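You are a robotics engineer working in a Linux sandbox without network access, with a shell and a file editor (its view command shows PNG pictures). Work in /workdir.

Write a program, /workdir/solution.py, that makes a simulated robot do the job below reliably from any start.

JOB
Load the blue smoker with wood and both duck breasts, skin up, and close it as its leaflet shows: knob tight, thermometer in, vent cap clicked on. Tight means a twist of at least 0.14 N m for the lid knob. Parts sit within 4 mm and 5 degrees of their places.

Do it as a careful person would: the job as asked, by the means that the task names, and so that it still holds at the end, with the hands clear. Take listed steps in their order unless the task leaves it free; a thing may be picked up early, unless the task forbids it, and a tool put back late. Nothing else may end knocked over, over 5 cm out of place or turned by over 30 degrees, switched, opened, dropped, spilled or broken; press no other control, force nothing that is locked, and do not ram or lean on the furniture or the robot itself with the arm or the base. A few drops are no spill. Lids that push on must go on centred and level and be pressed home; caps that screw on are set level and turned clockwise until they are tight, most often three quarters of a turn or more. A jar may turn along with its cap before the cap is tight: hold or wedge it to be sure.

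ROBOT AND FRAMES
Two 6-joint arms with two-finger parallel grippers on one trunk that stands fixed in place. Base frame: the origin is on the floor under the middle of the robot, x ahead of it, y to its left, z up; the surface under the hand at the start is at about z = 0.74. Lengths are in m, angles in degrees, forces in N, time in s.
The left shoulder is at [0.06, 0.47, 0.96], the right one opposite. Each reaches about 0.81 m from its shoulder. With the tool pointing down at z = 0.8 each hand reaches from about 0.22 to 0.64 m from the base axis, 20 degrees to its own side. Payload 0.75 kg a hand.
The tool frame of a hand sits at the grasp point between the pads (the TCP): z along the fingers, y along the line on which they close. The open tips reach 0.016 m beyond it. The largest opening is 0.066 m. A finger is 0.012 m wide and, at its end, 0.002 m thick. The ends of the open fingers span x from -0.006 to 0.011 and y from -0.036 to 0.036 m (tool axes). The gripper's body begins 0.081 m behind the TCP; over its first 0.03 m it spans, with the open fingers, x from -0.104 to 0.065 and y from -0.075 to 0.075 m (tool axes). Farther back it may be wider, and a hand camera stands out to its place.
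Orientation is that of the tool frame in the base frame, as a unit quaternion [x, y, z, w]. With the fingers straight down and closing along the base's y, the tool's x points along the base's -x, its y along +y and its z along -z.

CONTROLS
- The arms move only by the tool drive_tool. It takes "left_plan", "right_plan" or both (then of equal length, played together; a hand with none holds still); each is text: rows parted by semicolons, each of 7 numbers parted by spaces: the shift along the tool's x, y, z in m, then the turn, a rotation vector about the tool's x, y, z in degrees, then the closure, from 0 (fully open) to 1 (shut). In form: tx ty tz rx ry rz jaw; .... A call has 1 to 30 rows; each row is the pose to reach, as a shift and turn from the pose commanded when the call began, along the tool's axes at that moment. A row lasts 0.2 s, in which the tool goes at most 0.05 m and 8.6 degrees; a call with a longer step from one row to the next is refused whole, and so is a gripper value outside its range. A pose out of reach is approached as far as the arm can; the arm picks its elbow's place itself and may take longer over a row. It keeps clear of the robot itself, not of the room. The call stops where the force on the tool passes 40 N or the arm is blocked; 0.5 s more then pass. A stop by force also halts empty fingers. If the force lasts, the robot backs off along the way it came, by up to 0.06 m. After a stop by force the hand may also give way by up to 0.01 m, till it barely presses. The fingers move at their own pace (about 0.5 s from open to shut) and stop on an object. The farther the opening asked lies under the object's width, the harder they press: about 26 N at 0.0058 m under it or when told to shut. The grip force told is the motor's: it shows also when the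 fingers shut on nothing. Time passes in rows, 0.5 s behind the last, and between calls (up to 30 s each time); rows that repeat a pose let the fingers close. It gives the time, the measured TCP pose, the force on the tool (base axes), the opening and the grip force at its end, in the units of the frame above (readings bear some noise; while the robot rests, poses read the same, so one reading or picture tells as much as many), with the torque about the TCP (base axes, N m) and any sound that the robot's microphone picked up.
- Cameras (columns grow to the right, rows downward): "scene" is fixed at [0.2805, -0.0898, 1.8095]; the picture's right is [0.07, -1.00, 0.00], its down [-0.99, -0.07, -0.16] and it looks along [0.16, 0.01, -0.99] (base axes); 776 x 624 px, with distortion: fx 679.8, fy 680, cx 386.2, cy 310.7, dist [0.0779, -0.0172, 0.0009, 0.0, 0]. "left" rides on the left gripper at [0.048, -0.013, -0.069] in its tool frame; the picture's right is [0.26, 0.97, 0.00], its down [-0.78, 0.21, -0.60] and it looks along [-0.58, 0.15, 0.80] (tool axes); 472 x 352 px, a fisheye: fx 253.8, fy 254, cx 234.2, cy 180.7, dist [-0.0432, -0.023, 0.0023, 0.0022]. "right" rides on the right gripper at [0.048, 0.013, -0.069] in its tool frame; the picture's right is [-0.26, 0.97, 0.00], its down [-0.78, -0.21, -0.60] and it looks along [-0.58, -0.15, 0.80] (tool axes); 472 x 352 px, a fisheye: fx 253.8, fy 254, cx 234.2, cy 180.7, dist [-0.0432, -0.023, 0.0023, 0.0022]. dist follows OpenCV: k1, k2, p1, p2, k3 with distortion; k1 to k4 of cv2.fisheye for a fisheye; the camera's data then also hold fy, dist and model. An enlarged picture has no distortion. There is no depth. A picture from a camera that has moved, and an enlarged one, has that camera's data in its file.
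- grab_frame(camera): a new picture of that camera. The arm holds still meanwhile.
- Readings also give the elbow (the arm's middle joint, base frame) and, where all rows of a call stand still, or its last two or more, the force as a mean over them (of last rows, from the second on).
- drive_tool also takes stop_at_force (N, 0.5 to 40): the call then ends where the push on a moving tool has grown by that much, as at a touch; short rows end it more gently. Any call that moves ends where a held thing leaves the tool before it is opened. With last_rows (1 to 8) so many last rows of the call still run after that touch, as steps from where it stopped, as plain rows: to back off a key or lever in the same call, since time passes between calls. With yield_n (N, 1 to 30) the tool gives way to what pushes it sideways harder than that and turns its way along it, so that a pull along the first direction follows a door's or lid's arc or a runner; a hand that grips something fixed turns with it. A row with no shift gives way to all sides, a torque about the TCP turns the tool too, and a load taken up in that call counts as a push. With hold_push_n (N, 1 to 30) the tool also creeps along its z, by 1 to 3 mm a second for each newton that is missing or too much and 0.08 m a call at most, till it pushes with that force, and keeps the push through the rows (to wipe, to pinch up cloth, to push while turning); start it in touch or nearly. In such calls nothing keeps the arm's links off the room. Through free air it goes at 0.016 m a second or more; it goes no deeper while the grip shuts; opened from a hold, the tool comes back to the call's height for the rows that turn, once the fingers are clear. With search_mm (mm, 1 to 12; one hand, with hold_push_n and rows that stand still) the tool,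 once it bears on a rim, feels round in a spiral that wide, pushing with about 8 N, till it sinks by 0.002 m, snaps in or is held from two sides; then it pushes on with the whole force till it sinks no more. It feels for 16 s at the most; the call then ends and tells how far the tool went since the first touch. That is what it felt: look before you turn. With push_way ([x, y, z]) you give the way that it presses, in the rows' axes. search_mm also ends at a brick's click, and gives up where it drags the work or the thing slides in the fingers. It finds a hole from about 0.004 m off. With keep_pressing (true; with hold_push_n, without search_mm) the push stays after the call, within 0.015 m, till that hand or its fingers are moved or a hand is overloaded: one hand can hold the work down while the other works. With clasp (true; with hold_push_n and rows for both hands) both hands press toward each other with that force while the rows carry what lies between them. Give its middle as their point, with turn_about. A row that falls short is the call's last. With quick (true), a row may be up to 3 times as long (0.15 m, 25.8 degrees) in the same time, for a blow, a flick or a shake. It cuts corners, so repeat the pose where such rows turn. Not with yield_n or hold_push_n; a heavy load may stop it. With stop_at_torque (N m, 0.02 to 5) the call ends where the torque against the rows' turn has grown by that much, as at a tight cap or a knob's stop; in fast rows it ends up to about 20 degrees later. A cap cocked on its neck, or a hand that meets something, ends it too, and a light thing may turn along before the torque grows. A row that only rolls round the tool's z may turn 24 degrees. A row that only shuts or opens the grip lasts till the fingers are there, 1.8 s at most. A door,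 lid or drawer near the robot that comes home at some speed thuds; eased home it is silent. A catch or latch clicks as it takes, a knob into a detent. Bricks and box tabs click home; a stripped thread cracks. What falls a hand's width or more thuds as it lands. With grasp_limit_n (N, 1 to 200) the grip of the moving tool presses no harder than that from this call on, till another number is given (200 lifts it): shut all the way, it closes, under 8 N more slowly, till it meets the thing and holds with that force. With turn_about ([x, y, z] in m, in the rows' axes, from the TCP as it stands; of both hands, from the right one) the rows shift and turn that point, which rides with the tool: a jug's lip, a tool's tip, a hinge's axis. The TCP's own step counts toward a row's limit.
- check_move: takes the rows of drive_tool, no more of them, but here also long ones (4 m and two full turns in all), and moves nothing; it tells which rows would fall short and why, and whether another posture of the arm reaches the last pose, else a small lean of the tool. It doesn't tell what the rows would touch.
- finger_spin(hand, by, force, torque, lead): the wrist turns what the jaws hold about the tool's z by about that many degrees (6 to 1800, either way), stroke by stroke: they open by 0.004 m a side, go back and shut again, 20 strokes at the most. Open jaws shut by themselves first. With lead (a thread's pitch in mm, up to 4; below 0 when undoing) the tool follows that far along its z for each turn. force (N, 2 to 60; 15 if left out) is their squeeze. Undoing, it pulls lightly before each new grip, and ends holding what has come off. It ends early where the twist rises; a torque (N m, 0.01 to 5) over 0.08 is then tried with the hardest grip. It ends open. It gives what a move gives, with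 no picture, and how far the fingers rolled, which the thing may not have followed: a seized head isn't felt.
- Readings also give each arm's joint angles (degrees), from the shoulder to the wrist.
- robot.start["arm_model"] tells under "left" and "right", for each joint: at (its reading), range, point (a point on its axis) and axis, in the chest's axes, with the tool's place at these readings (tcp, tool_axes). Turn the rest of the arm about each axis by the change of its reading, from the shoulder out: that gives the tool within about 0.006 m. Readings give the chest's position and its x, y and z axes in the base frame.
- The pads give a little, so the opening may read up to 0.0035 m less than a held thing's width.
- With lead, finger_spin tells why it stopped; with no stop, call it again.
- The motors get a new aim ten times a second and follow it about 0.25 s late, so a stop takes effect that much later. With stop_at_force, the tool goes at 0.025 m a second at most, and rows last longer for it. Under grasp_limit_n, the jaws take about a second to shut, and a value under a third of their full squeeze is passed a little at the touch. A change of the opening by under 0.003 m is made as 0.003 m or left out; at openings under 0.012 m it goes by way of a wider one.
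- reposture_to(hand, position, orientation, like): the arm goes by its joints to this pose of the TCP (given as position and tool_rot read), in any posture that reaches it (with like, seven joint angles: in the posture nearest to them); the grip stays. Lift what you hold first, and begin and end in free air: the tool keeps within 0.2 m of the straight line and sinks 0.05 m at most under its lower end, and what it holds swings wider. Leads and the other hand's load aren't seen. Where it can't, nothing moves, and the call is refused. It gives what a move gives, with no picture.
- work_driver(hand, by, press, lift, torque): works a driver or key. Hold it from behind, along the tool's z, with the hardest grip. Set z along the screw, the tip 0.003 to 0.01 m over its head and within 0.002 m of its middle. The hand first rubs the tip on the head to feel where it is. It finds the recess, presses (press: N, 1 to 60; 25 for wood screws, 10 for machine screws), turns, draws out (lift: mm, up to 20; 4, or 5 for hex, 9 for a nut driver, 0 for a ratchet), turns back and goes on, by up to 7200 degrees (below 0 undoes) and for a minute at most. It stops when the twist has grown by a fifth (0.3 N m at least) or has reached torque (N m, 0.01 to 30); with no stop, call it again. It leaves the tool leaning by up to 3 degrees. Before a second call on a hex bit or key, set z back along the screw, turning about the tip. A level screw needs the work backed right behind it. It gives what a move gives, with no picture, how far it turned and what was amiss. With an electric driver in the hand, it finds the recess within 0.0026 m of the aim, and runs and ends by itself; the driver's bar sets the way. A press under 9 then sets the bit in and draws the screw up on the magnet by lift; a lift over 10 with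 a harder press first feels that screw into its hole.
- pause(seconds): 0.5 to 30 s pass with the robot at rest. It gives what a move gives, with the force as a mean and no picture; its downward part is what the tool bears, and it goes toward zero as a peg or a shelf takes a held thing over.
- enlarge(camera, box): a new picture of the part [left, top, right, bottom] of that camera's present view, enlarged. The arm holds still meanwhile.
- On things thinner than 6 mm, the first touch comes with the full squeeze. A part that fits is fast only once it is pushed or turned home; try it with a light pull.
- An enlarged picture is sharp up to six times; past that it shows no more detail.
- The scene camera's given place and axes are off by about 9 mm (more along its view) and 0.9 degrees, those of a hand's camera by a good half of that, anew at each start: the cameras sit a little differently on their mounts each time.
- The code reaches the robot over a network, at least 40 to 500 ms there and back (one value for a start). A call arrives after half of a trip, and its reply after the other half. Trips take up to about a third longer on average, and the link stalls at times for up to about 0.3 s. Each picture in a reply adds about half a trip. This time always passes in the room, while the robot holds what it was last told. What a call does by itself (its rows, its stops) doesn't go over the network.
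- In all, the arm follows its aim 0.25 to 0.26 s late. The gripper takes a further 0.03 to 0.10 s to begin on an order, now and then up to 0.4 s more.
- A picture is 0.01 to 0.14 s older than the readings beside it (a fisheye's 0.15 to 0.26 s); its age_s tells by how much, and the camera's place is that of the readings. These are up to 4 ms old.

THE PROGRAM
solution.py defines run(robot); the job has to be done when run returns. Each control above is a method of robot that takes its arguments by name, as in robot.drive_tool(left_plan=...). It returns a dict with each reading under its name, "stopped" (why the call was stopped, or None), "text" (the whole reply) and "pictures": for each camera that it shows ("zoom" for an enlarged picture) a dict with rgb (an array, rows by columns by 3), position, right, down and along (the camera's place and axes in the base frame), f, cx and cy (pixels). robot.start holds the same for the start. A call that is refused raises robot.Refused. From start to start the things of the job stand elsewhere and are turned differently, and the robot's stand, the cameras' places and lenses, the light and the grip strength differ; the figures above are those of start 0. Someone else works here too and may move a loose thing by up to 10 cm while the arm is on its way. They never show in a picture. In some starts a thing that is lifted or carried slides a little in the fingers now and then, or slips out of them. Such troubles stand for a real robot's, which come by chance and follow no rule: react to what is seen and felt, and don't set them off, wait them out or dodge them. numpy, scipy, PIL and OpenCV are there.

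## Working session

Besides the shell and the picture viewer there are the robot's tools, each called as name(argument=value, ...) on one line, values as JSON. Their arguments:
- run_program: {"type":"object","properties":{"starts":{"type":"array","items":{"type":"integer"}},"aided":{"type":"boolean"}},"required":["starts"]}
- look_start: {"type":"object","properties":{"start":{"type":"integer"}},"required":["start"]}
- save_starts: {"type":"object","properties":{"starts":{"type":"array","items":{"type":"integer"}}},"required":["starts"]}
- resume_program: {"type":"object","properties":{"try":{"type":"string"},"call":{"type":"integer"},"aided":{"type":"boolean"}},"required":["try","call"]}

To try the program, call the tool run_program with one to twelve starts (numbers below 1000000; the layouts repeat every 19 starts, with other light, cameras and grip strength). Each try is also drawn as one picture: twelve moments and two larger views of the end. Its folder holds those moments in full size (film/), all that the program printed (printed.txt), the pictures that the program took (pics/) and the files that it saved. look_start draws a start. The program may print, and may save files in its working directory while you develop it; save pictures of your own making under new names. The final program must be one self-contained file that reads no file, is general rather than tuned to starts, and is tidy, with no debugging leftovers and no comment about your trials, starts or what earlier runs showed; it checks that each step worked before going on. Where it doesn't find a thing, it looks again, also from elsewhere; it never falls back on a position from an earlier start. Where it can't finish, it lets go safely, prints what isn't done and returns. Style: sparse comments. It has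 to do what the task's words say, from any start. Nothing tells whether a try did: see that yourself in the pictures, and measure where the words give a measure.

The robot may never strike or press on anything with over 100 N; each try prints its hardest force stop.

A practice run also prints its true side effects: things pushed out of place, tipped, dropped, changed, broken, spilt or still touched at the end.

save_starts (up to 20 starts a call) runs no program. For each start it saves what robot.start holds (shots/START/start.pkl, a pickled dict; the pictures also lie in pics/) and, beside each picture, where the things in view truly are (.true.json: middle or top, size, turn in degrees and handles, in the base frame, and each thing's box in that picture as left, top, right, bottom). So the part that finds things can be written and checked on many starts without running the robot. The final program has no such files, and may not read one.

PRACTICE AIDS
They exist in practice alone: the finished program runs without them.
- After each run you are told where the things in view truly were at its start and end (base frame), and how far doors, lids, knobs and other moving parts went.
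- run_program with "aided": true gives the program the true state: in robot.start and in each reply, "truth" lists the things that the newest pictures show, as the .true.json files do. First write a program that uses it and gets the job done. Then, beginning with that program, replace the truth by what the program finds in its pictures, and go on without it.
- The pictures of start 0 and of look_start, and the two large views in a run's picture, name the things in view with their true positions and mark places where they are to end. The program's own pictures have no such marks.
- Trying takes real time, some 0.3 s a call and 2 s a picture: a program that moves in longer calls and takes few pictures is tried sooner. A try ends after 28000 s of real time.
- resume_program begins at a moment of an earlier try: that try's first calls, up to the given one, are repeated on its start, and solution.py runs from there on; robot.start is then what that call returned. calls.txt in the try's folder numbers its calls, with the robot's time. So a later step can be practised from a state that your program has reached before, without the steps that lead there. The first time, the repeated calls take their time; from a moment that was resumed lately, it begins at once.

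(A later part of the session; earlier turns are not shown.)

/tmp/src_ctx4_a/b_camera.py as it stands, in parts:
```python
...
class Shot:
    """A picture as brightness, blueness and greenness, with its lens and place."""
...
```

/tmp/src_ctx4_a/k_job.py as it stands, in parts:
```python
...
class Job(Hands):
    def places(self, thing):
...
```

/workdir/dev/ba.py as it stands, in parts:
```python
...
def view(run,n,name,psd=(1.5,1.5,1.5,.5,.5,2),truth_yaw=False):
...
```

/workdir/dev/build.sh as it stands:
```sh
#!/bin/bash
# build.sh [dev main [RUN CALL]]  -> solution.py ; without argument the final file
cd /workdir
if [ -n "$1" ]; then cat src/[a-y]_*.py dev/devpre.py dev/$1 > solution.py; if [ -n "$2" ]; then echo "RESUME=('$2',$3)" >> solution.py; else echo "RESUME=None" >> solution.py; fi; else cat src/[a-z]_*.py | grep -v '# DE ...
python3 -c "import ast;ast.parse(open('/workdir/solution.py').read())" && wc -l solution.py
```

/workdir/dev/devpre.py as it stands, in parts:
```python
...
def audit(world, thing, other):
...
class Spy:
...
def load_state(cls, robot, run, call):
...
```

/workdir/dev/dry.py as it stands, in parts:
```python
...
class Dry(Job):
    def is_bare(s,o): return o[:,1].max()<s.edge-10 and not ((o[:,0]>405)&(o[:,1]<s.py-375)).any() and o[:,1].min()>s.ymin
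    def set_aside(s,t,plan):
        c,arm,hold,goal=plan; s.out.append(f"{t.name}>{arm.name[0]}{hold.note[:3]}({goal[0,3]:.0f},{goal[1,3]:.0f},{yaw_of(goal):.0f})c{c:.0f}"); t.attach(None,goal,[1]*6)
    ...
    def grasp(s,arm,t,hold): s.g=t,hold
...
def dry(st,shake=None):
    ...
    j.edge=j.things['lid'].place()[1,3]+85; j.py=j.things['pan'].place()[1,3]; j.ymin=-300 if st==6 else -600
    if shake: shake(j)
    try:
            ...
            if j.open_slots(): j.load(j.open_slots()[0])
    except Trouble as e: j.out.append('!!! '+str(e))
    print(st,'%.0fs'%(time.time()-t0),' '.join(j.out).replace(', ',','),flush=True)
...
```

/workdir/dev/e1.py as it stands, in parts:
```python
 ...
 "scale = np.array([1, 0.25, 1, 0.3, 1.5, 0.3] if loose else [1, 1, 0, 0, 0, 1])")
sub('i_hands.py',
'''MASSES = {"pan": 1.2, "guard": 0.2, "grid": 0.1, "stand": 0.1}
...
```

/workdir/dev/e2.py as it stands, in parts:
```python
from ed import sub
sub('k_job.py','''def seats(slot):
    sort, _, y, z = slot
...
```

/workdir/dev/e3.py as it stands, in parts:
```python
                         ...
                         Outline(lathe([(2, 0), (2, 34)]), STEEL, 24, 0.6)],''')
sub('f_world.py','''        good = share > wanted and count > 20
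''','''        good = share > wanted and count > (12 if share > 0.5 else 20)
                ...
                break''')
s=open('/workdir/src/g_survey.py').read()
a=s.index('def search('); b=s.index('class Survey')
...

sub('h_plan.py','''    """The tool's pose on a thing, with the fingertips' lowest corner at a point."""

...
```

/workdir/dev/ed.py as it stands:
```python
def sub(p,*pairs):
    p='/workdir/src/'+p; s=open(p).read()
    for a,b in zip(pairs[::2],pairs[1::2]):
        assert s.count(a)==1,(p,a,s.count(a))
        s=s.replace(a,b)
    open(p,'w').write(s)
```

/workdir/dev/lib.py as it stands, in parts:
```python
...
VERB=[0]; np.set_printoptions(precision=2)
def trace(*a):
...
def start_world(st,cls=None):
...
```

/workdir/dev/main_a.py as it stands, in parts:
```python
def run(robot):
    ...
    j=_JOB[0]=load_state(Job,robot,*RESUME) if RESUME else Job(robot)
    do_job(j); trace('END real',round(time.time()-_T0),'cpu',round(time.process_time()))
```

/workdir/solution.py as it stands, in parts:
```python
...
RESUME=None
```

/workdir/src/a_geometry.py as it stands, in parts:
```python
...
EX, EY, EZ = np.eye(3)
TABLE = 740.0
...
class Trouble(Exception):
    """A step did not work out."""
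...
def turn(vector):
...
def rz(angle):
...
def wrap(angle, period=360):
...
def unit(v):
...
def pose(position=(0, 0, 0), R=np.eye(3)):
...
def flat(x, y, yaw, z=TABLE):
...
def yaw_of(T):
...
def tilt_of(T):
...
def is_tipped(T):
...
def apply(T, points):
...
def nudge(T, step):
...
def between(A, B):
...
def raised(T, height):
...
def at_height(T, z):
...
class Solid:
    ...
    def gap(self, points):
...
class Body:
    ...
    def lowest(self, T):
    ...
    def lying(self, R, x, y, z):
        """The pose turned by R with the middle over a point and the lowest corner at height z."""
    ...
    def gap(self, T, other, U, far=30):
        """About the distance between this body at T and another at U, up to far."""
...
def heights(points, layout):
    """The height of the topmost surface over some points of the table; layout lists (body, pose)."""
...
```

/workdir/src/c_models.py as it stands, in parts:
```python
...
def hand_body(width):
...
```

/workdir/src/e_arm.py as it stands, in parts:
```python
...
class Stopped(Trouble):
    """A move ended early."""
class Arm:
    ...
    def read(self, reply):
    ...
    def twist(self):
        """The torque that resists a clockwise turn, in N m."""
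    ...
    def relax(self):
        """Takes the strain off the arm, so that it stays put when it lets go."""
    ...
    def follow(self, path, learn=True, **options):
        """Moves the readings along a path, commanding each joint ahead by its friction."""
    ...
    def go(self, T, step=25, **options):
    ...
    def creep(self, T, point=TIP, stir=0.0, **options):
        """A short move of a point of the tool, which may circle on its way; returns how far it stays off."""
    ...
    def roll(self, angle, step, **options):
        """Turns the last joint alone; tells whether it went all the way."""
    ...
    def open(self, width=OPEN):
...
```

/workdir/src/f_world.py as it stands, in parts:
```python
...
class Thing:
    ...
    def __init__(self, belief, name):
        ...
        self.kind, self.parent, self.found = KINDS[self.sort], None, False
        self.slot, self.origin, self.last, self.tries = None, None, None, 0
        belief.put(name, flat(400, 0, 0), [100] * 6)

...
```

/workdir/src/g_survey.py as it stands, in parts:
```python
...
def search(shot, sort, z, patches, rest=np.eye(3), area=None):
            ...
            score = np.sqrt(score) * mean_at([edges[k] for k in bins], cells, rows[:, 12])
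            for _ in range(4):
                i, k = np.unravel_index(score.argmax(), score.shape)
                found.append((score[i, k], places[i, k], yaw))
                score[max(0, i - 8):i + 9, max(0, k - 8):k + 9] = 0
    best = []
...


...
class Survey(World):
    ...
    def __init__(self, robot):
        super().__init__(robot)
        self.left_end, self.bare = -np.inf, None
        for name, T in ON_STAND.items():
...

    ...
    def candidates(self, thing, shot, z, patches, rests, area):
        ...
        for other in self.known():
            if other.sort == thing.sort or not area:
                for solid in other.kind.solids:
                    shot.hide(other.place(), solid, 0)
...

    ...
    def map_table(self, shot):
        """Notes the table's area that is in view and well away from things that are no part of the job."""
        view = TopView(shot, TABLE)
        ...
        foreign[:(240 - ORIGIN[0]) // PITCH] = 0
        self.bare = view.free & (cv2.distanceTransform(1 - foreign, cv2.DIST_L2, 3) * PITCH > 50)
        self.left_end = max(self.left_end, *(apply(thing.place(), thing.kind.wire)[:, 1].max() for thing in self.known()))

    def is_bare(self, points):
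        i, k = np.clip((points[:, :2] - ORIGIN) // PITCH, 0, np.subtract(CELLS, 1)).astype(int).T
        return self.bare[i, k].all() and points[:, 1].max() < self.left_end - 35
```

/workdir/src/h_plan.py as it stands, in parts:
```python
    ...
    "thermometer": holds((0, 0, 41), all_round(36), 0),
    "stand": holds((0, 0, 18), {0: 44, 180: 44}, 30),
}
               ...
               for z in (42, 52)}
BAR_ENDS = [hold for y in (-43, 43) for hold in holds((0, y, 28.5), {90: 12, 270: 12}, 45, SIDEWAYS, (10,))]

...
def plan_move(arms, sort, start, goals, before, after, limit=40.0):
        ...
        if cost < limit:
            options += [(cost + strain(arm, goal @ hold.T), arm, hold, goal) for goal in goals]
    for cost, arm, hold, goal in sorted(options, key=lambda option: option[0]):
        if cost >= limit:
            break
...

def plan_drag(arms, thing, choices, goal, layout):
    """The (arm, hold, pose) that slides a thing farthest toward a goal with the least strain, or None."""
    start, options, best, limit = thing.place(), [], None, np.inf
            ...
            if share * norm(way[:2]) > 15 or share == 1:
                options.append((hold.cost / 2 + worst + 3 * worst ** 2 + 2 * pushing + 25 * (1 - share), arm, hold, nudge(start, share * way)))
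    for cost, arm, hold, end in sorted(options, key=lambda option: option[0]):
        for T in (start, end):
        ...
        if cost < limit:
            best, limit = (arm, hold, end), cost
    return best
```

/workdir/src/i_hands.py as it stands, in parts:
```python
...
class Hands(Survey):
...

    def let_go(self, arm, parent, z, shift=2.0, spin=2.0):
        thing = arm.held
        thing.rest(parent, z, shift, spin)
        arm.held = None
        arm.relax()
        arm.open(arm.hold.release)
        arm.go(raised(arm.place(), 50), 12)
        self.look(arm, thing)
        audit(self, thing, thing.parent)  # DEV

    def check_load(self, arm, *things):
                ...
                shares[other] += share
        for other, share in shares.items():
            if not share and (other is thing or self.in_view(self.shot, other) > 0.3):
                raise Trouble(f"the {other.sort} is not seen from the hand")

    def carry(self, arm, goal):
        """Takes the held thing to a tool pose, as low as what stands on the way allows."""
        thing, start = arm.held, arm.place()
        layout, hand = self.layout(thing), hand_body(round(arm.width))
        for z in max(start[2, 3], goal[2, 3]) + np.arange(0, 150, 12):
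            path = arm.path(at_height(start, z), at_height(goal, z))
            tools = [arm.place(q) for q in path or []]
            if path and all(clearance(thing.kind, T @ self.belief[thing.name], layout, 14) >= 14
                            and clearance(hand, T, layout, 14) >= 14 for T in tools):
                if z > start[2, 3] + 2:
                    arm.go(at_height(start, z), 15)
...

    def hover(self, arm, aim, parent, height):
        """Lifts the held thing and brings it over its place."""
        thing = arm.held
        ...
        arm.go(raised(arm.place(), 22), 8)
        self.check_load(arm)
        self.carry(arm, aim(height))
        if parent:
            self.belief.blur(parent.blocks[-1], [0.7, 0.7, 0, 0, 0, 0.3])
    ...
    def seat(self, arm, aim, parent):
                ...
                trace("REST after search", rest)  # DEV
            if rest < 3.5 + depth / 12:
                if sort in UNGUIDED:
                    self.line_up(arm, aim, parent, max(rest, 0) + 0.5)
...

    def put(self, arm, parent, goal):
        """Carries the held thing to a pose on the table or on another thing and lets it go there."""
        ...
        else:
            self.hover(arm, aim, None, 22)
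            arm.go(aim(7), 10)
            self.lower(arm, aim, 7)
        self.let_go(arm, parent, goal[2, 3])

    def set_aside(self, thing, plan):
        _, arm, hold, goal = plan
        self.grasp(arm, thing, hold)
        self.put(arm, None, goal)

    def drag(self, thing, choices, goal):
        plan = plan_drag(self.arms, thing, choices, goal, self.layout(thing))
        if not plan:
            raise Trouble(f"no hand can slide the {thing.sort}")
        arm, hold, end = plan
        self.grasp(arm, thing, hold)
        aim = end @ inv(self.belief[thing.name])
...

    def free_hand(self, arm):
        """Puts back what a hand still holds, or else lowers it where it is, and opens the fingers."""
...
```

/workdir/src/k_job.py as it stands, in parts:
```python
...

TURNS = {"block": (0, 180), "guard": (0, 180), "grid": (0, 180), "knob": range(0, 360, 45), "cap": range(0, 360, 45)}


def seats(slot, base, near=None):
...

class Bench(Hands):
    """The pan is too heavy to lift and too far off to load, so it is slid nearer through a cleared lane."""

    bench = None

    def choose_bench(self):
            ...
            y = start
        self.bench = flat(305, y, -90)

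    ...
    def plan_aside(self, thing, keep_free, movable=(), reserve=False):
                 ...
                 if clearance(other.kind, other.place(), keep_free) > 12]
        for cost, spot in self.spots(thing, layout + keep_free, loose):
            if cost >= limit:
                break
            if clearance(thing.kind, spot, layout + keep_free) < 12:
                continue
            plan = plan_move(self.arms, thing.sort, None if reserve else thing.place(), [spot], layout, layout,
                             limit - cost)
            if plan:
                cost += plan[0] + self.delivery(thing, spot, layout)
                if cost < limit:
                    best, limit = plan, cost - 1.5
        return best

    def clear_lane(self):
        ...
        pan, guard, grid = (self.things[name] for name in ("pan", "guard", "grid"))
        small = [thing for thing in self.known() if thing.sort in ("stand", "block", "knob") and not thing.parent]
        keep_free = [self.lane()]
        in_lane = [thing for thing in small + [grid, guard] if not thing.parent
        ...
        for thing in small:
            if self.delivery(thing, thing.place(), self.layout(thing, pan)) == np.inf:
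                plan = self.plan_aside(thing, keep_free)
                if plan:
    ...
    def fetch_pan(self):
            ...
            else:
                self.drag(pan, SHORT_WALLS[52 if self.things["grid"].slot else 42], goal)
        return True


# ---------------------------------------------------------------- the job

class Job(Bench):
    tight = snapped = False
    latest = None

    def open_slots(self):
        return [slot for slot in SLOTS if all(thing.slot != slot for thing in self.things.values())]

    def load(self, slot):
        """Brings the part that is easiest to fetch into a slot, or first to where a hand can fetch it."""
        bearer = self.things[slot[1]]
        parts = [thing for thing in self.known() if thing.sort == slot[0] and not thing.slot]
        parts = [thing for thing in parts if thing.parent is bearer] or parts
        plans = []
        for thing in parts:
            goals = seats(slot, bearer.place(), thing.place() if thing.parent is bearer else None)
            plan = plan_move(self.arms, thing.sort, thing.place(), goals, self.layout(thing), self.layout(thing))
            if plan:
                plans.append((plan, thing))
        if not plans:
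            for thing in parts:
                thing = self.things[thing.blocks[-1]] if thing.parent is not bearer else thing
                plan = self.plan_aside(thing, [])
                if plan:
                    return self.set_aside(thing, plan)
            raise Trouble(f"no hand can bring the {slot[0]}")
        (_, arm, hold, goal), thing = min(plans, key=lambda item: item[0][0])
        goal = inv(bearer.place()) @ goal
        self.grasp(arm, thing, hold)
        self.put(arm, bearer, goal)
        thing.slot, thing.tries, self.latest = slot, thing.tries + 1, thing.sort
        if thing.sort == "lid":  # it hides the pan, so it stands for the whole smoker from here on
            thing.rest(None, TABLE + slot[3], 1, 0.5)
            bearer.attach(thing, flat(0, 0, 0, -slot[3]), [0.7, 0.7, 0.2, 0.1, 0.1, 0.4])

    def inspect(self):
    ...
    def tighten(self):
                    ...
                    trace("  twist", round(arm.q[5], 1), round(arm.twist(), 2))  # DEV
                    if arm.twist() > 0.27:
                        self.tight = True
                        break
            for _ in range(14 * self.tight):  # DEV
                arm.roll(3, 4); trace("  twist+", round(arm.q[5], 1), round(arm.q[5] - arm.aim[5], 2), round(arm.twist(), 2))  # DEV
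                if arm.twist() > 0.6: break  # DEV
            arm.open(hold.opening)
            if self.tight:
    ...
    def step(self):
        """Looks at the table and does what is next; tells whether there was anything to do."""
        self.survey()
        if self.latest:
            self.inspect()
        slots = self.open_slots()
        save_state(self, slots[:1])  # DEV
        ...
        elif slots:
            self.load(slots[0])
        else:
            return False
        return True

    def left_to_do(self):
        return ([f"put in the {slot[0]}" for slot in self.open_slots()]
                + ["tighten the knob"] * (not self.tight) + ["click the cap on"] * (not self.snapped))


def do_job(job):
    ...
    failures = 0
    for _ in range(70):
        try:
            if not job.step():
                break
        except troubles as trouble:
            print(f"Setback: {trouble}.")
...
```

```bash
cd /workdir/dev && cat > e4.py <<'E'
from ed import sub
sub('f_world.py',
 "self.slot, self.origin, self.last, self.tries = None, None, None, 0",
 "self.slot, self.origin, self.last, self.tries, self.unseen = None, None, None, 0, False")
sub('g_survey.py',
 "self.left_end, self.bare = -np.inf, None", "self.left_end, self.room = -np.inf, None",
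 '''"""Notes the table's area that is in view and well away from things that are no part of the job."""''',
 '''"""Notes how far each point of the table in view is from things that are no part of the job."""''',
 "self.bare = view.free & (cv2.distanceTransform(1 - foreign, cv2.DIST_L2, 3) * PITCH > 50)",
 "self.room = np.where(view.free, cv2.distanceTransform(1 - foreign, cv2.DIST_L2, 3) * PITCH, 30)",
 '''    def is_bare(self, points):
        i, k = np.clip((points[:, :2] - ORIGIN) // PITCH, 0, np.subtract(CELLS, 1)).astype(int).T
        return self.bare[i, k].all() and points[:, 1].max() < self.left_end - 35
''','''    def room_at(self, points):
        i, k = np.clip((points[:, :2] - ORIGIN) // PITCH, 0, np.subtract(CELLS, 1)).astype(int).T
        return self.room[i, k].min()

    def is_bare(self, points):
        return self.room_at(points) > 50 and points[:, 1].max() < self.left_end - 35
''')
sub('h_plan.py',
 "BAR_ENDS =", "BEHIND = [hold for y in (-34, 34) for hold in holds((0, y, 26), {0: 0, 180: 0}, 45, SIDEWAYS, (0,))]\nBAR_ENDS =",
 '''            options += [(cost + strain(arm, goal @ hold.T), arm, hold, goal) for goal in goals]
''','''            options += [(cost + strain(arm, goal @ hold.T), arm, hold, goal) for goal in goals
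                        if abs((goal @ hold.T)[2, 1]) < 0.2]
''',
 '''def plan_drag(arms, thing, choices, goal, layout):
    """The (arm, hold, pose) that slides a thing farthest toward a goal with the least strain, or None."""''',
 '''def plan_drag(arms, thing, choices, goal, layout):
    """The (arm, hold, pose) that slides a thing farthest toward a goal with the least strain."""''',
 '''                options.append((hold.cost / 2 + worst + 3 * worst ** 2 + 2 * pushing + 25 * (1 - share), arm, hold, nudge(start, share * way)))
''','''                cost = hold.cost / 2 + worst + 3 * worst ** 2 + 2 * pushing + 25 * (1 - share)
                options.append((cost, arm, hold, nudge(start, share * way)))
''',
 '''            best, limit = (arm, hold, end), cost
    return best''','''            best, limit = (arm, hold, end), cost
    if not best:
        raise Trouble(f"no hand can slide the {thing.sort}")
    return best''')
sub('i_hands.py',
 '''    def let_go(self, arm, parent, z, shift=2.0, spin=2.0):
        thing = arm.held
        thing.rest(parent, z, shift, spin)
        arm.held = None
        arm.relax()
        arm.open(arm.hold.release)
        arm.go(raised(arm.place(), 50), 12)
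        self.look(arm, thing)
        audit(self, thing, thing.parent)  # DEV
''','''    def mislay(self, thing):
        """Notes that a thing has to be sought somewhere below where it was."""
        T = thing.place()
        floor = heights(apply(T, [thing.kind.middle]), self.layout(thing))[0]
        thing.attach(None, raised(T, floor - thing.kind.lowest(T)), [5] * 6)
        thing.lose()

    def let_go(self, arm, parent, z, shift=2.0, spin=2.0):
        thing, arm.held = arm.held, None
        if parent or tilt_of(thing.place()) < 10:
            thing.rest(parent, z, shift, spin)
        else:
            self.mislay(thing)
        arm.relax()
        arm.open(arm.hold.release)
        arm.go(raised(arm.place(), 50), 12)
        if thing.found:
            self.look(arm, thing)
            audit(self, thing, thing.parent)  # DEV
''',
 '''        for other, share in shares.items():
            if not share and (other is thing or self.in_view(self.shot, other) > 0.3):
                raise Trouble(f"the {other.sort} is not seen from the hand")
''','''        for other in things:
            if not shares[other] and self.in_view(self.shot, other) > 0.3:
                raise Trouble(f"the {other.sort} is not where it was")
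        if things and not shares[thing] and not thing.unseen:  # after one fresh grip it is set in by feel
            thing.unseen = True
            raise Trouble(f"the {thing.sort} is not seen in the hand")
        return shares[thing]
''',
 '''    def carry(self, arm, goal):
        """Takes the held thing to a tool pose, as low as what stands on the way allows."""
        thing, start = arm.held, arm.place()
        layout, hand = self.layout(thing), hand_body(round(arm.width))
        for z in max(start[2, 3], goal[2, 3]) + np.arange(0, 150, 12):
            path = arm.path(at_height(start, z), at_height(goal, z))
            tools = [arm.place(q) for q in path or []]
            if path and all(clearance(thing.kind, T @ self.belief[thing.name], layout, 14) >= 14
                            and clearance(hand, T, layout, 14) >= 14 for T in tools):
''','''    def carry(self, arm, goal, margin):
        """Takes the held thing to a tool pose, as low as what stands on the way allows."""
        thing, start = arm.held, arm.place()
        layout, hand = self.layout(thing), hand_body(round(arm.width))

        def is_clear(tool):
            T = tool @ self.belief[thing.name]
            points = apply(T, thing.kind.wire)
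            return (clearance(thing.kind, T, layout, margin) >= margin and clearance(hand, tool, layout, 14) >= 14
                    and (points[:, 2].min() > TABLE + 50 or self.room_at(points) > 15))

        for z in max(start[2, 3], goal[2, 3]) + np.arange(0, 150, 12):
            path = arm.path(at_height(start, z), at_height(goal, z))
            if path and all(is_clear(arm.place(q)) for q in path):
''',
 '''    def hover(self, arm, aim, parent, height):
        """Lifts the held thing and brings it over its place."""''',
 '''    def hover(self, arm, aim, parent, height, via=()):
        """Lifts the held thing and brings it over its place, by way of some points as far as they are in reach."""''',
 '''        self.check_load(arm)
        self.carry(arm, aim(height))
''','''        margin = 14 if self.check_load(arm) else 35
        for point in via:
            stop = nudge(aim(height), np.r_[point - (aim() @ self.belief[thing.name])[:2, 3], np.zeros(4)])
            if strain(arm, stop) < np.inf:
                self.carry(arm, stop, margin)
        self.carry(arm, aim(height), margin)
''',
 '''            if rest < 3.5 + depth / 12:
''','''            if rest < (9 if sort in UNGUIDED else max(4.2, depth / 2)):
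''',
 "def put(self, arm, parent, goal):", "def put(self, arm, parent, goal, via=()):",
 '''            self.hover(arm, aim, None, 22)
            arm.go(aim(7), 10)
            self.lower(arm, aim, 7)
''','''            self.hover(arm, aim, None, 22, via)
            self.lower(arm, aim, 22)
''',
 '''    def set_aside(self, thing, plan):
        _, arm, hold, goal = plan
        self.grasp(arm, thing, hold)
        self.put(arm, None, goal)

    def drag(self, thing, choices, goal):
        plan = plan_drag(self.arms, thing, choices, goal, self.layout(thing))
        if not plan:
            raise Trouble(f"no hand can slide the {thing.sort}")
        arm, hold, end = plan
''','''    def set_aside(self, thing, plan, via=()):
        _, arm, hold, goal = plan
        self.grasp(arm, thing, hold)
        self.put(arm, None, goal, via)

    def drag(self, thing, choices, goal):
        arm, hold, end = plan_drag(self.arms, thing, choices, goal, self.layout(thing))
''')
s=open('/workdir/src/i_hands.py').read()
s=s[:s.index("    def free_hand")]+'''    def shove(self, thing, choices, goal):
        """Slides a light thing with the shut fingers."""
        arm, hold, end = plan_drag(self.arms, thing, choices, goal, self.layout(thing))
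        aim = self.approach(arm, thing, hold)
        arm.go(aim(), 6)
        arm.go(end @ hold.T, 4)
        thing.attach(None, end, [3, 3, 0.3, 0.2, 0.2, 5])
        arm.go(raised(arm.place(), 80), 10)
        self.look(arm, thing)
'''
open('/workdir/src/i_hands.py','w').write(s)
sub('k_job.py',
 '''class Bench(Hands):''','''def postures(thing, spot):
    """Ways to set a thing down on a spot, as an extra cost and poses; a tipped thing is turned toward upright."""
    T = thing.place()
    if not is_tipped(T):
        return [(0, [spot])]

    def turned(turns):
        return [thing.kind.lying(rz(yaw) @ R @ T[:3, :3], *spot[:3, 3]) for R in turns for yaw in range(0, 360, 30)]

    if tilt_of(T) > 150:
        return [(0, turned([turn(RIGHTING * T[:3, :3] @ rz(a)[:, 0]) for a in range(0, 360, 45)]))]
    righted = turn(min(RIGHTING, tilt_of(T)) * unit(np.cross(T[:3, 2], EZ)))
    return [(0, turned([righted]))] * (thing.sort != "thermometer") + [(10, turned([np.eye(3)]))]


class Bench(Hands):''',
 '''"cap": range(0, 360, 45)}
''','''"cap": range(0, 360, 45)}
RIGHTING = 74  # as far as a hand can tip over next to the table
''',
 "    bench = None\n", "    bench = home = None\n",
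 "flat(305, y, -90)", "flat(298, y, -90)",
 '''        for cost, spot in self.spots(thing, layout + keep_free, loose):
            if cost >= limit:
                break
            if clearance(thing.kind, spot, layout + keep_free) < 12:
                continue
            plan = plan_move(self.arms, thing.sort, None if reserve else thing.place(), [spot], layout, layout,
                             limit - cost)
            if plan:
                cost += plan[0] + self.delivery(thing, spot, layout)
                if cost < limit:
                    best, limit = plan, cost - 1.5
        return best
''','''        spots = self.spots(thing, layout + keep_free, loose)
        for cost, spot in spots[:120:8] if is_tipped(thing.place()) else spots:
            for extra, goals in postures(thing, spot):
                if cost + extra < limit and clearance(thing.kind, spot, layout + keep_free) >= 12:
                    plan = plan_move(self.arms, thing.sort, None if reserve else thing.place(), goals, layout, layout,
                                     limit - cost - extra)
                    total = cost + extra + plan[0] + self.delivery(thing, spot, layout) if plan else np.inf
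                    if total < limit:
                        best, limit = plan, total - 1.5
        return best
''',
 '''        small = [thing for thing in self.known() if thing.sort in ("stand", "block", "knob") and not thing.parent]
''','''        small = [thing for thing in self.known() if not thing.parent and not thing.slot
                 and thing.kind.size.max() < (120 if thing.place()[2, 3] < TABLE + 4 else 100)]
''',
 '''            if self.delivery(thing, thing.place(), self.layout(thing, pan)) == np.inf:
''','''            if not is_tipped(thing.place()) and self.delivery(thing, thing.place(), self.layout(thing, pan)) == np.inf:
''',
 '''                self.drag(pan, SHORT_WALLS[52 if self.things["grid"].slot else 42], goal)
        return True
''','''                self.drag(pan, SHORT_WALLS[52 if self.things["grid"].slot else 42], goal)
        return True

    def stand_is_home(self, shift, spin):
        miss = between(self.things["stand"].place(), self.home)
        return norm(miss[:2]) < shift and abs(miss[5]) < spin

    def return_stand(self):
        """Carries the stand round the smoker toward where it stood, or shoves it the last bit that no grip allows."""
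        stand, pan = self.things["stand"], self.things["pan"]
        here, layout, home = stand.place(), self.layout(stand), self.home
        yaw = yaw_of(home) + np.clip(wrap(yaw_of(pan.place()) - yaw_of(home), 180), -22, 22)
        spots = [flat(home[0, 3] + x, home[1, 3], yaw) for x in range(0, 140, 2)]
        spots = [spot for spot in spots if clearance(stand.kind, spot, layout) > 2]
        if spots and (abs(between(here, spots[0]))[[0, 1, 5]] < [75, 20, 12]).all():
            return self.shove(stand, BEHIND, spots[0])
        spots = [spot for spot in spots if stand.kind.gap(spot, pan.kind, pan.place(), 50) > 47]
        plan = plan_move(self.arms, "stand", here, spots[:1], layout, layout)
        if plan:
            side = pan.place()[1, 3] + np.clip(here[1, 3] - pan.place()[1, 3], -140, 140)
            return self.set_aside(stand, plan, [(T[0, 3], side) for T in (here, spots[0])])
        self.move_aside([stand])

    def move_aside(self, things):
        for thing in things:
            plan = self.plan_aside(thing, [])
            if plan:
                return self.set_aside(thing, plan)
        raise Trouble(f"no hand can bring the {things[0].sort}")

    def free_hand(self, arm):
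        """Puts down what a hand still holds: where it was, on a free spot or else right below."""
        thing = arm.held
        if thing:
            with suppress(Trouble):
                self.grip(arm, thing)
                self.put(arm, *thing.origin)
        if arm.held:
            with suppress(Trouble):
                self.grip(arm, thing)
                layout = self.layout(thing)
                for _, spot in self.spots(thing, layout):
                    T = spot @ arm.hold.T
                    if strain(arm, T) + crowding(T, arm.hold.release, thing.kind, spot, layout) < 6:
                        self.put(arm, None, spot)
                        break
        if arm.held:
            with suppress(Trouble):
                while arm.width > arm.hold.least and arm.creep(raised(arm.place(), -8), learn=False)[2] > -5:
                    pass
            self.mislay(thing)
            arm.held = None
        if arm.jaw == 1:
            arm.open(max(arm.width + 7, arm.hold.release))
''',
 '''        parts = [thing for thing in self.known() if thing.sort == slot[0] and not thing.slot]
        parts = [thing for thing in parts if thing.parent is bearer] or parts
        plans = []
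        for thing in parts:
            goals = seats(slot, bearer.place(), thing.place() if thing.parent is bearer else None)
''','''        strays, plans = self.strays(), []
        parts = [thing for thing in strays or self.known() if thing.sort == slot[0] and not thing.slot]
        if strays:
            parts = sorted(parts, key=lambda thing: norm((thing.place() - seats(slot, bearer.place())[0])[:2, 3]))[:1]
        for thing in parts:
            goals = seats(slot, bearer.place(), thing.place() if thing.parent is bearer else None)
            if is_tipped(thing.place()):
                goals = [goals[0] @ pose(R=rz(a)) for a in range(0, 360, 30) if thing.sort == "thermometer"]
''',
 '''            for thing in parts:
                thing = self.things[thing.blocks[-1]] if thing.parent is not bearer else thing
                plan = self.plan_aside(thing, [])
                if plan:
                    return self.set_aside(thing, plan)
            raise Trouble(f"no hand can bring the {slot[0]}")
''','''            stand = self.things["stand"]
            return self.move_aside([stand if thing.rides(stand) else thing for thing in parts or strays])
''',
 '''    def load(self, slot):
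''','''    def strays(self):
        """The things that lie in or on the smoker but not in their places."""
        pan = self.things["pan"]
        return [thing for thing in self.known() if not thing.slot and thing is not pan
                and (abs(apply(inv(pan.place()) @ thing.place(), thing.kind.middle)) < pan.kind.high + 200 * EZ).all()]

    def load(self, slot):
''',
 '''                    if arm.twist() > 0.27:''','''                    if arm.twist() > 0.3:''',
 '''            for _ in range(14 * self.tight):  # DEV
                arm.roll(3, 4); trace("  twist+", round(arm.q[5], 1), round(arm.q[5] - arm.aim[5], 2), round(arm.twist(), 2))  # DEV
                if arm.twist() > 0.6: break  # DEV
''','',
 '''        self.survey()
        if self.latest:''','''        self.survey()
        if self.things["stand"].origin is None:
            self.home = self.things["stand"].place()
        if self.latest:''',
 '''            self.load(slots[0])
        else:''','''            self.load(slots[0])
        elif self.returns < 4 and not self.stand_is_home(45, 27):
            self.returns += 1
            self.return_stand()
        else:''',
 "    latest = None\n", "    latest, returns = None, 0\n",
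 '''["click the cap on"] * (not self.snapped))''','''["click the cap on"] * (not self.snapped)
                + ["put the stand back"] * (self.home is not None and not self.stand_is_home(50, 30)))''',
 '''    for _ in range(70):
        try:
            if not job.step():
                break
''','''    for _ in range(80):
        try:
            if not job.step():
                break
            failures = 0
''')
E
python3 e4.py && python3 - <<'E'
import re
s=open('/workdir/dev/dry.py').read()
s=s.replace("def set_aside(s,t,plan):","def shove(s,t,ch,goal): s.drag(t,ch,goal)\n    def set_aside(s,t,plan,via=()):")
s=s.replace("    if shake: shake(j)","    j.home=j.things['stand'].place()\n    if shake: shake(j)")
s=s.replace("    except Trouble as e","        for _ in range(4):\n            if not j.stand_is_home(45,27): j.return_stand()\n        j.out.append('home %s'%between(j.things['stand'].place(),j.home)[[0,1,5]].round())\n    except Trouble as e")
open('/workdir/dev/dry.py','w').write(s)
E
(python3 dry.py 0 1 2 3 4 5 6 7 8 9 > o1.txt 2>&1 & python3 dry.py 10 11 12 13 14 15 16 17 18 > o2.txt 2>&1; wait); cat o1.txt o2.txt | sed -E 's/^([0-9]+ [0-9]+s).*(drag pan.*)/\1 \2/; s/\([0-9]+,[0-9.]+\)([0-9]+\/)/\1/g' | cut -c1-420
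```

```text
0 7s drag pan r(0,0,7)(298,-124) bl:r66/95 bl:r104/103 bl:r99/111 gu:r137/103 gr:r60/102 du:r57/110 du:l99/57 li:l64/57 kn:r119/100 ca:r131/110 th:r126/86 stand>r(180,20,8)(472,-138,-90)c1 drag stand r(0,20,0)(426,-138) home [-36.   0.  20.]
1 11s drag pan r(0,10,7)(298,-50) bl:r114/75 bl:r106/85 bl:l98/64 gu:r138/85 gr:r67/84 du:l105/64 du:l85/65 li:l61/62 kn:r129/82 ca:r126/92 th:r127/66 stand>r(180,10,8)(472,-78,-90)c1 drag stand r(0,20,0)(426,-78) home [-26.   0.   5.]
2 6s drag pan r(0,15,7)(298,-27) bl:r120/68 bl:r131/79 bl:r114/87 gu:l119/64 gr:r73/77 du:l86/63 du:l102/66 li:l62/58 kn:r131/75 ca:r107/86 th:r101/58 stand>r(0,10,8)(482,-84,-82)c0 drag stand r(-179,25,0)(432,-84) home [-16.   0.  22.]
3 8s drag pan r(0,15,7)(298,-31) bl:r104/69 bl:r93/79 bl:r119/86 gu:r137/80 gr:r57/64 du:l116/62 du:l82/65 li:l66/68 kn:r137/76 ca:r120/87 th:r114/60 stand>r(0,5,8)(472,-89,-90)c0 home [-36.   0. -17.]
4 19s drag pan r(0,10,7)(298,-52) bl:r126/76 bl:r137/89 bl:l92/63 gu:r128/85 gr:r58/73 du:l109/63 du:l76/64 li:l59/62 kn:r106/82 ca:r97/92 th:r91/67 stand>r(180,15,8)(472,-71,-90)c1 home [-40.   0.   5.]
5 10s drag pan l(0,25,7)(298,0) bl:r94/63 bl:l94/70 bl:l112/76 gu:r136/70 gr:r58/93 du:l88/66 du:l106/76 li:l65/72 kn:r112/66 ca:l112/76 th:l118/47 stand>l(0,25,8)(471,7,-90)c4 drag stand l(0,35,0)(427,7) home [-2.  0. 13.]
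6 11s drag pan l(0,20,7)(298,11) bl:r104/63 bl:r95/66 bl:l147/77 gu:l125/73 gr:r44/95 du:l116/63 du:l101/79 li:l64/71 kn:r115/62 ca:l136/80 th:l138/52 stand>l(0,30,8)(492,24,-107)c5 drag stand l(0,35,0)(459,24) drag stand r(178,31,0)(436,24) home [-22.   0. -22.]
7 9s drag pan r(0,15,7)(298,-35) bl:r100/70 bl:r139/84 bl:r93/82 gu:r126/81 gr:r56/66 du:l90/60 du:l106/63 li:l61/66 kn:r111/77 ca:r126/88 th:r124/61 stand>r(180,25,8)(472,-39,-90)c4 drag stand r(180,30,0)(426,-39) home [0. 0. 0.]
8 7s drag pan r(0,0,7)(298,-122) bl:r69/96 bl:r134/102 bl:r78/109 gu:r137/102 gr:r62/101 du:r59/110 du:l102/58 li:l66/62 kn:r125/99 ca:r107/109 th:r103/85 stand>r(180,0,8)(471,-176,-90)c0 home [-24.   0.  -7.]
9 10s drag pan l(0,25,7)(298,1) bl:r75/63 bl:r104/69 bl:l108/79 gu:r128/69 gr:r50/93 du:l112/66 du:l119/76 li:l65/72 kn:r114/66 ca:l123/78 th:l130/47 stand>l(180,10,8)(472,64,-90)c1 home [-40.   0.   4.]
10 10s drag pan l(0,20,7)(298,17) bl:l115/66 bl:r83/65 bl:r87/73 gu:r136/64 gr:r44/100 du:l108/65 du:l91/81 li:l65/78 kn:r110/60 ca:l123/82 th:l128/54 stand>l(180,15,8)(472,49,-90)c1 drag stand l(-1,25,0)(426,49) home [-42.   0. -14.]
11 10s drag pan r(0,10,7)(298,-52) bl:r99/76 bl:r109/85 bl:r117/94 gu:l122/57 gr:r69/84 du:l109/63 du:l81/64 li:l62/62 kn:r137/82 ca:r129/92 th:r123/67 stand>r(180,0,8)(260,-215,-90)c0 stand>r(180,0,8)(260,-215,-90)c0 stand>r(180,0,8)(260,-215,-90)c0 stand>r(180,0,8)(260,-215,-90)c0 home [167. 183.  -2.]
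12 12s drag pan l(0,25,7)(298,0) bl:r93/63 bl:r122/69 bl:r77/81 gu:l134/70 gr:r47/101 du:l106/66 du:l123/76 li:l66/73 kn:l106/66 ca:r107/77 th:r100/46 stand>r(0,0,8)(335,-155,-90)c0 stand>r(0,0,8)(335,-155,-90)c0 stand>r(0,0,8)(335,-155,-90)c0 stand>r(0,0,8)(335,-155,-90)c0 home [121. 177.  -3.]
13 9s drag pan l(0,25,7)(298,0) bl:r78/63 bl:r98/70 bl:r123/79 gu:r136/70 gr:r42/98 du:l106/66 du:l121/76 li:l66/72 kn:r112/66 ca:l107/78 th:l116/47 stand>l(180,10,8)(477,58,-82)c1 drag stand l(180,20,0)(427,58) home [-12.   0.  22.]
14 10s drag pan l(0,25,7)(298,3) bl:r102/62 bl:r80/69 bl:r122/78 gu:r138/69 gr:r56/93 du:l108/67 du:l117/77 li:l66/68 kn:r110/65 ca:l117/79 th:l125/48 stand>l(180,10,8)(475,62,-83)c1 drag stand l(180,20,0)(427,62) home [-28.   0.  22.]
15 9s drag pan r(0,0,7)(298,-62) bl:r113/79 bl:r131/88 bl:r136/95 gu:r137/88 gr:r57/104 du:l119/59 du:l88/67 li:l66/66 kn:r122/85 ca:r103/95 th:r98/70 stand>r(180,15,8)(471,-82,-90)c1 home [-10.   0. -17.]
16 15s drag pan l(0,20,7)(298,18) bl:r94/60 bl:r75/64 bl:r94/73 gu:r119/64 gr:r55/89 du:l124/66 du:l102/81 li:l66/79 kn:l135/72 ca:l110/83 th:l118/55 stand>l(0,25,8)(472,22,-90)c5 drag stand l(0,35,0)(426,22) home [-10.   0.  -8.]
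17 9s drag pan r(0,0,7)(298,-101) bl:r132/88 bl:r120/99 bl:r129/106 gu:r137/98 gr:r51/81 du:r61/102 du:l115/59 li:l69/59 kn:r113/95 ca:r65/104 th:r46/80 stand>l(0,0,8)(260,55,-90)c0 stand>l(0,0,8)(260,55,-90)c0 stand>l(0,0,8)(260,55,-90)c0 stand>l(0,0,8)(260,55,-90)c0 home [ 176. -119.   -9.]
18 5s drag pan r(0,0,7)(298,-144) bl:r114/98 bl:r102/107 bl:r60/117 gu:r142/107 gr:r65/106 du:r61/113 du:l98/56 li:l67/57 kn:r127/104 ca:r79/114 th:r66/90 stand>r(180,0,8)(486,-162,-104)c0 drag stand r(0,10,0)(436,-162) home [-44.   0. -22.]
```

```bash
cd /workdir/dev && cat > e5.py <<'E'
from ed import sub
s=open('/workdir/src/k_job.py').read()
a=s.index("        spots = [flat(home[0, 3] + x"); b=s.index("    def move_aside")
s=s[:a]+'''        for shift in sorted(itertools.product(range(-60, 120, 4), range(-160, 161, 20)), key=norm):
            spot = flat(*home[:2, 3] + shift, yaw)
            way = between(here, spot)
            if clearance(stand.kind, spot, layout) < 2 or norm(way) < 10:
                continue
            if -75 < way[0] < -8 and abs(way[1]) < 11 and abs(way[5]) < 12:
                return self.shove(stand, BEHIND, spot)
            if stand.kind.gap(spot, pan.kind, pan.place(), 50) > 47:
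                plan = plan_move(self.arms, "stand", here, [spot], layout, layout, 8)
                if plan:
                    side = pan.place()[1, 3] + np.clip(here[1, 3] - pan.place()[1, 3], -140, 140)
                    return self.set_aside(stand, plan, [(T[0, 3], side) for T in (here, spot)])
        raise Trouble("no hand can bring the stand back")

'''+s[b:]
open('/workdir/src/k_job.py','w').write(s)
sub('h_plan.py','{0: 44, 180: 44}, 30)','{0: 44, 180: 44}, 40)')
sub('k_job.py','self.returns < 4','self.returns < 5')
E
python3 e5.py; sed -i 's/for _ in range(4):/for _ in range(5):/' dry.py
(python3 dry.py 0 1 2 3 4 5 6 7 8 9 > o1.txt 2>&1 & python3 dry.py 10 11 12 13 14 15 16 17 18 > o2.txt 2>&1; wait); cat o1.txt o2.txt | sed -E 's/^([0-9]+ [0-9]+s [^ ]*).* th:(.*)/\1 \2/' | cut -c1-420
```

```text
0 7s stand>r(0,0,8)(305,-275,-90)c0 r(0,8)126/86 stand>r(180,20,8)(474,-138,-90)c1 drag stand r(0,20,0)(426,-138) home [-36.   0.  20.]
1 13s stand>r(0,0,8)(380,-500,-90)c0 r(0,8)127/66 stand>r(180,10,8)(472,-78,-90)c1 drag stand r(0,20,0)(428,-78) home [-28.   0.   5.]
2 7s stand>r(0,0,8)(365,-185,-90)c0 r(0,8)101/58 stand>r(0,10,8)(484,-84,-82)c0 drag stand r(-179,25,0)(432,-84) home [-16.   0.  22.]
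3 9s stand>r(180,0,8)(305,-200,-90)c0 r(0,8)114/60 stand>r(0,5,8)(472,-89,-90)c0 home [-36.   0. -17.]
4 22s stand>r(0,0,8)(425,-200,-90)c0 r(0,8)91/67 stand>r(180,15,8)(472,-71,-90)c1 home [-40.   0.   5.]
5 12s stand>l(0,15,8)(335,220,-90)c1 l(0,8)118/47 stand>l(0,25,8)(473,7,-90)c4 drag stand l(0,35,0)(425,7) home [ 0.  0. 13.]
6 13s stand>l(180,10,8)(320,385,-90)c1 l(0,8)138/52 stand>l(0,30,8)(494,24,-107)c5 drag stand l(0,35,0)(461,24) drag stand r(178,31,0)(438,24) home [-24.   0. -22.]
7 12s stand>r(0,5,8)(380,-395,-90)c0 r(0,8)124/61 stand>r(180,20,8)(474,-39,-90)c4 drag stand r(180,30,0)(426,-39) home [0. 0. 0.]
8 9s stand>r(0,0,8)(425,-275,-90)c0 r(0,8)103/85 stand>r(180,0,8)(471,-176,-90)c0 home [-24.   0.  -7.]
9 12s stand>l(0,5,8)(260,220,-90)c0 l(0,8)130/47 stand>l(180,10,8)(472,64,-90)c1 home [-40.   0.   4.]
10 11s stand>l(0,0,8)(335,295,-90)c0 l(0,8)128/54 stand>l(180,15,8)(472,49,-90)c1 drag stand l(-1,25,0)(428,49) home [-44.   0. -14.]
11 11s stand>r(0,5,8)(260,-215,-90)c0 r(0,8)123/67 stand>r(180,20,8)(475,-52,-90)c7 drag stand r(180,30,0)(427,-52) home [ 0. 20. -2.]
12 12s stand>r(180,25,8)(335,-155,-90)c2 r(0,8)100/46 stand>r(180,35,8)(480,22,-90)c5 home [-24.   0.  -3.]
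13 10s stand>l(0,0,8)(290,160,-90)c0 l(0,8)116/47 stand>l(180,10,8)(479,58,-82)c1 drag stand l(0,25,0)(427,58) home [-12.   0.  22.]
14 12s stand>l(0,0,8)(260,190,-90)c0 l(0,8)125/48 stand>l(180,10,8)(475,62,-83)c1 drag stand l(180,20,0)(427,62) home [-28.   0.  22.]
15 11s stand>r(180,5,8)(425,-245,-90)c0 r(0,8)98/70 stand>r(180,15,8)(473,-82,-90)c1 home [-12.   0. -17.]
16 18s stand>l(180,10,8)(290,175,-90)c0 l(0,8)118/55 stand>l(0,25,8)(472,22,-90)c5 drag stand l(0,35,0)(428,22) home [-12.   0.  -8.]
17 10s stand>r(180,5,8)(260,55,-90)c0 r(0,8)46/80 stand>r(0,0,8)(476,-64,-90)c7 home [-40.   0.  -9.]
18 20s stand>r(180,0,8)(260,10,-90)c0 r(0,8)66/90 stand>r(180,0,8)(480,-182,-104)c0 drag stand r(0,15,0)(436,-182) !!! no hand can bring the stand back
```

```bash
cd /workdir/dev && python3 - <<'E'
from ed import sub
sub('k_job.py','''        for shift in sorted(itertools.product(range(-60, 120, 4), range(-160, 161, 20)), key=norm):
''','''        shifts = itertools.product(range(-60, 120, 4), range(-160, 161, 20))
        for shift in sorted(shifts, key=lambda shift: np.hypot(shift[0], 3 * shift[1])):
''')
E
cat > main_d.py <<'E'

# forced drops: {sort: (index of the lift of that sort, share of the way)}
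PLANS = {
 0: {'block': (1, .5), 'duck': (0, .5), 'knob': (0, .4), 'cap': (0, .3), 'thermometer': (0, .3)},
 1: {'stand': (0, .5), 'guard': (1, .5), 'grid': (0, .5), 'lid': (0, .4)},
}
class Dropper(Job):
    def carry(s, arm, goal, margin):
        sort = arm.held.sort; n = s.lifts[sort] = s.lifts.get(sort, -1) + 1
        if sort not in s.plan or s.plan[sort][0] != n: return super().carry(arm, goal, margin)
        go = arm.go
        def cut(T, step=25, **k):
            if step != 20: return go(T, step, **k)
            path = arm.path(arm.place(), T, step); arm.follow(path[:max(1, int(len(path) * s.plan[sort][1]))])
            trace('FORCED DROP', sort, arm.held.place()[:3, 3]); arm.open(arm.hold.release); arm.shut(200); raise Stopped('forced drop of the ' + sort)
        arm.go = cut
        try: super().carry(arm, goal, margin)
        finally: del arm.go
def run(robot):
    robot=Spy(robot); trace('cwd', os.getcwd())
    j=_JOB[0]=load_state(Dropper,robot,*RESUME) if RESUME else Dropper(robot)
    m = re.search(r'start(\d+)', os.getcwd()); k = int(m.group(1)) if m else int(j.arms[0].q[0] * 10)
    j.lifts = {}; j.plan = PLANS[k % len(PLANS)]; trace('PLAN', j.plan)
    do_job(j); trace('END real',round(time.time()-_T0),'cpu',round(time.process_time()))
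E
cat > t13.py <<'E'
# offline: first survey of a run, with zooms cut from the overview
from lib import *
from sv import load
import types
def fake_zoom(self,points,margin):
    s=Shot(self.overview.lens); s.T=self.scene_camera(); self.hide_arms(s); return s
run=sys.argv[1]; s=load(run,1); st=int(run.split('start')[1])
j=start_world(st,Job); VERB[0]=1
for a,(q,w,T) in zip(j.arms,s.d['arms']): a.q=q; a.parked=True
j.robot.grab_frame=lambda camera:{'pictures':{'scene':s.lens}}
j.zoom=types.MethodType(fake_zoom,j); j.scan=lambda t:print('SCAN',t.name) or True
from lib import _TRUTH; _TRUTH[:]=s.d['truth']
t0=time.time(); j.survey(); print(time.time()-t0)
E
python3 t13.py 031_start26 | grep -v "  fit" | cut -c1-200
```

```text
SURVEY #1
FIND lid None [(0.71, array([578., 238.]), 0), (0.25, array([628.,  58.]), 0), (0.24, array([624., 162.]), 0), (0.22, array([488., 290.]), 0)]
   as 0 [578. 238. 740.] None True 0.83 -> [577.14 238.4  740.01] 0
  AUDIT lid vs world err [-19.86  -6.6    0.01] yaw -0.1 tilt est 0.0 true 0 
FIND pan None [(0.68, array([580.,  62.]), 0), (0.29, array([568., -40.]), 0), (0.26, array([542., 202.]), 0), (0.25, array([644., -86.]), 0)]
   as 0 [580.  62. 740.] None True 0.73 -> [578.5   62.02 740.01] 0
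  AUDIT pan vs world err [-17.5   -6.98   0.01] yaw 0.4 tilt est 0.0 true 0 
FIND stand None [(0.43, array([410., -44.]), 0)]
   as 0 [410. -44. 740.] None True 0.75 -> [406.49 -44.86 739.99] 0
  AUDIT stand vs world err [-19.51  -5.86  -0.01] yaw -0.7 tilt est 0.0 true 0 
FIND guard None [(0.73, array([584., -98.]), 0), (0.4, array([412., 224.]), 0), (0.36, array([410., 144.]), 0), (0.35, array([ 540., -230.]), 0)]
   as 0 [584. -98. 740.] None True 0.88 -> [587.76 -94.97 740.  ] 0
  AUDIT guard vs world err [-16.24  -1.96   0.5 ] yaw 0.1 tilt est 0.0 true 0 
FIND grid None [(0.72, array([ 582., -250.]), 0), (0.4, array([ 498., -290.]), 0), (0.39, array([264., 296.]), 0), (0.38, array([ 664., -272.]), 0)]
   as 0 [ 582. -250.  740.] None True 0.91 -> [ 583.2  -253.88  739.99] 0
  AUDIT grid vs world err [-15.79  -4.88  -0.01] yaw -0.8 tilt est 0.0 true 0 
FIND board None [(0.73, array([394., 186.]), 0), (0.48, array([396., 246.]), 0), (0.46, array([394., 138.]), 0), (0.4, array([390.,  54.]), 0)]
   as 0 [394. 186. 740.] None True 0.99 -> [389.43 186.81 739.96] 0
  AUDIT board vs world err [-18.57  -3.19  -0.04] yaw -0.7 tilt est 0.0 true 0 
FIND duck 1 on_board [(0.61, array([390., 116.]), 0), (0.49, array([392., 260.]), 0), (0.45, array([392., 146.]), 0), (0.4, array([396., 184.]), 0)]
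   as 0 [390.01 115.99 747.96] None True 0.86 -> [387.71 114.94 747.96] 0
   as 0 [392.01 146.   747.96] None True 0.0 -> [392.01 146.   747.96] 0
  AUDIT duck 1 vs world err [-18.29  -3.06  -0.04] yaw -0.2 tilt est 0.0 true 0 
FIND duck 2 on_board [(0.49, array([392., 260.]), 0), (0.38, array([396., 230.]), 0), (0.22, array([376., 104.]), 0), (0.21, array([380., 144.]), 0)]
   as 0 [392.01 260.   747.96] None True 0.71 -> [392.09 258.89 747.97] 0
   as 0 [396.01 230.   747.96] None True 0.0 -> [396.01 230.   747.96] 0
  AUDIT duck 2 vs world err [-17.91  -3.11  -0.03] yaw -0.3 tilt est 0.0 true 0 
FIND knob None [(0.81, array([282., -76.]), 0), (0.17, array([ 432., -282.]), 0), (0.16, array([ 344., -150.]), 0), (0.16, array([ 430., -378.]), 0)]
   as 0 [282. -76. 740.] None True 0.98 -> [280.44 -76.72 740.  ] 0
  AUDIT knob vs world err [-17.56  -2.72   0.  ] yaw -41.1 tilt est 0.0 true 0 
FIND block 1 None [(0.6, array([ 434., -288.]), 0), (0.6, array([ 348., -156.]), 0), (0.55, array([ 342., -100.]), 0), (0.26, array([262., 342.]), 0)]
   as 0 [ 434.  -288.   739.9] None True 0.95 -> [ 432.39 -288.92  739.9 ] 0
  AUDIT block 1 vs world err [-18.61  -3.91   0.4 ] yaw 1.3 tilt est 0.0 true 0 
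FIND block 2 None [(0.6, array([ 348., -156.]), 0), (0.54, array([ 342., -100.]), 0), (0.26, array([258., 340.]), 0), (0.24, array([364., 342.]), 0)]
   as 0 [ 348.  -156.   739.9] None True 0.67 -> [ 346.3  -155.44  739.9 ] 0
   as 0 [ 342.  -100.   739.9] None True 0.9 -> [339.85 -99.89 739.9 ] 0
  AUDIT block 2 vs world err [-18.15  -2.89   0.4 ] yaw -0.8 tilt est 0.0 true 0 
FIND block 3 None [(0.6, array([ 346., -156.]), 0), (0.26, array([262., 342.]), 0), (0.24, array([364., 342.]), 0), (0.21, array([310., -60.]), 0)]
   as 0 [ 346.  -156.   739.9] None True 0.67 -> [ 346.11 -155.31  739.9 ] 0
   as 0 [262.  342.  739.9] None True 0.5 -> [258.09 340.07 739.9 ] 0
   as 0 [364.  342.  739.9] None True 0.53 -> [362.7  340.04 739.9 ] 0
   as 0 [310.  -60.  739.9] None True 0.0 -> [310.  -60.  739.9] 0
  AUDIT block 3 vs world err [-18.89  -3.31   0.4 ] yaw -0.6 tilt est 0.0 true 0 
14.486106634140015
```

```bash
cd /workdir/dev && python3 - <<'E'
from ed import sub
sub('g_survey.py','''            if other.sort == thing.sort or not area:
''','''            if other.sort == thing.sort or not (area or (other.sort, thing.sort) == ("board", "duck")):
''')
E
./build.sh main_d.py
```

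```text
2124 solution.py
```

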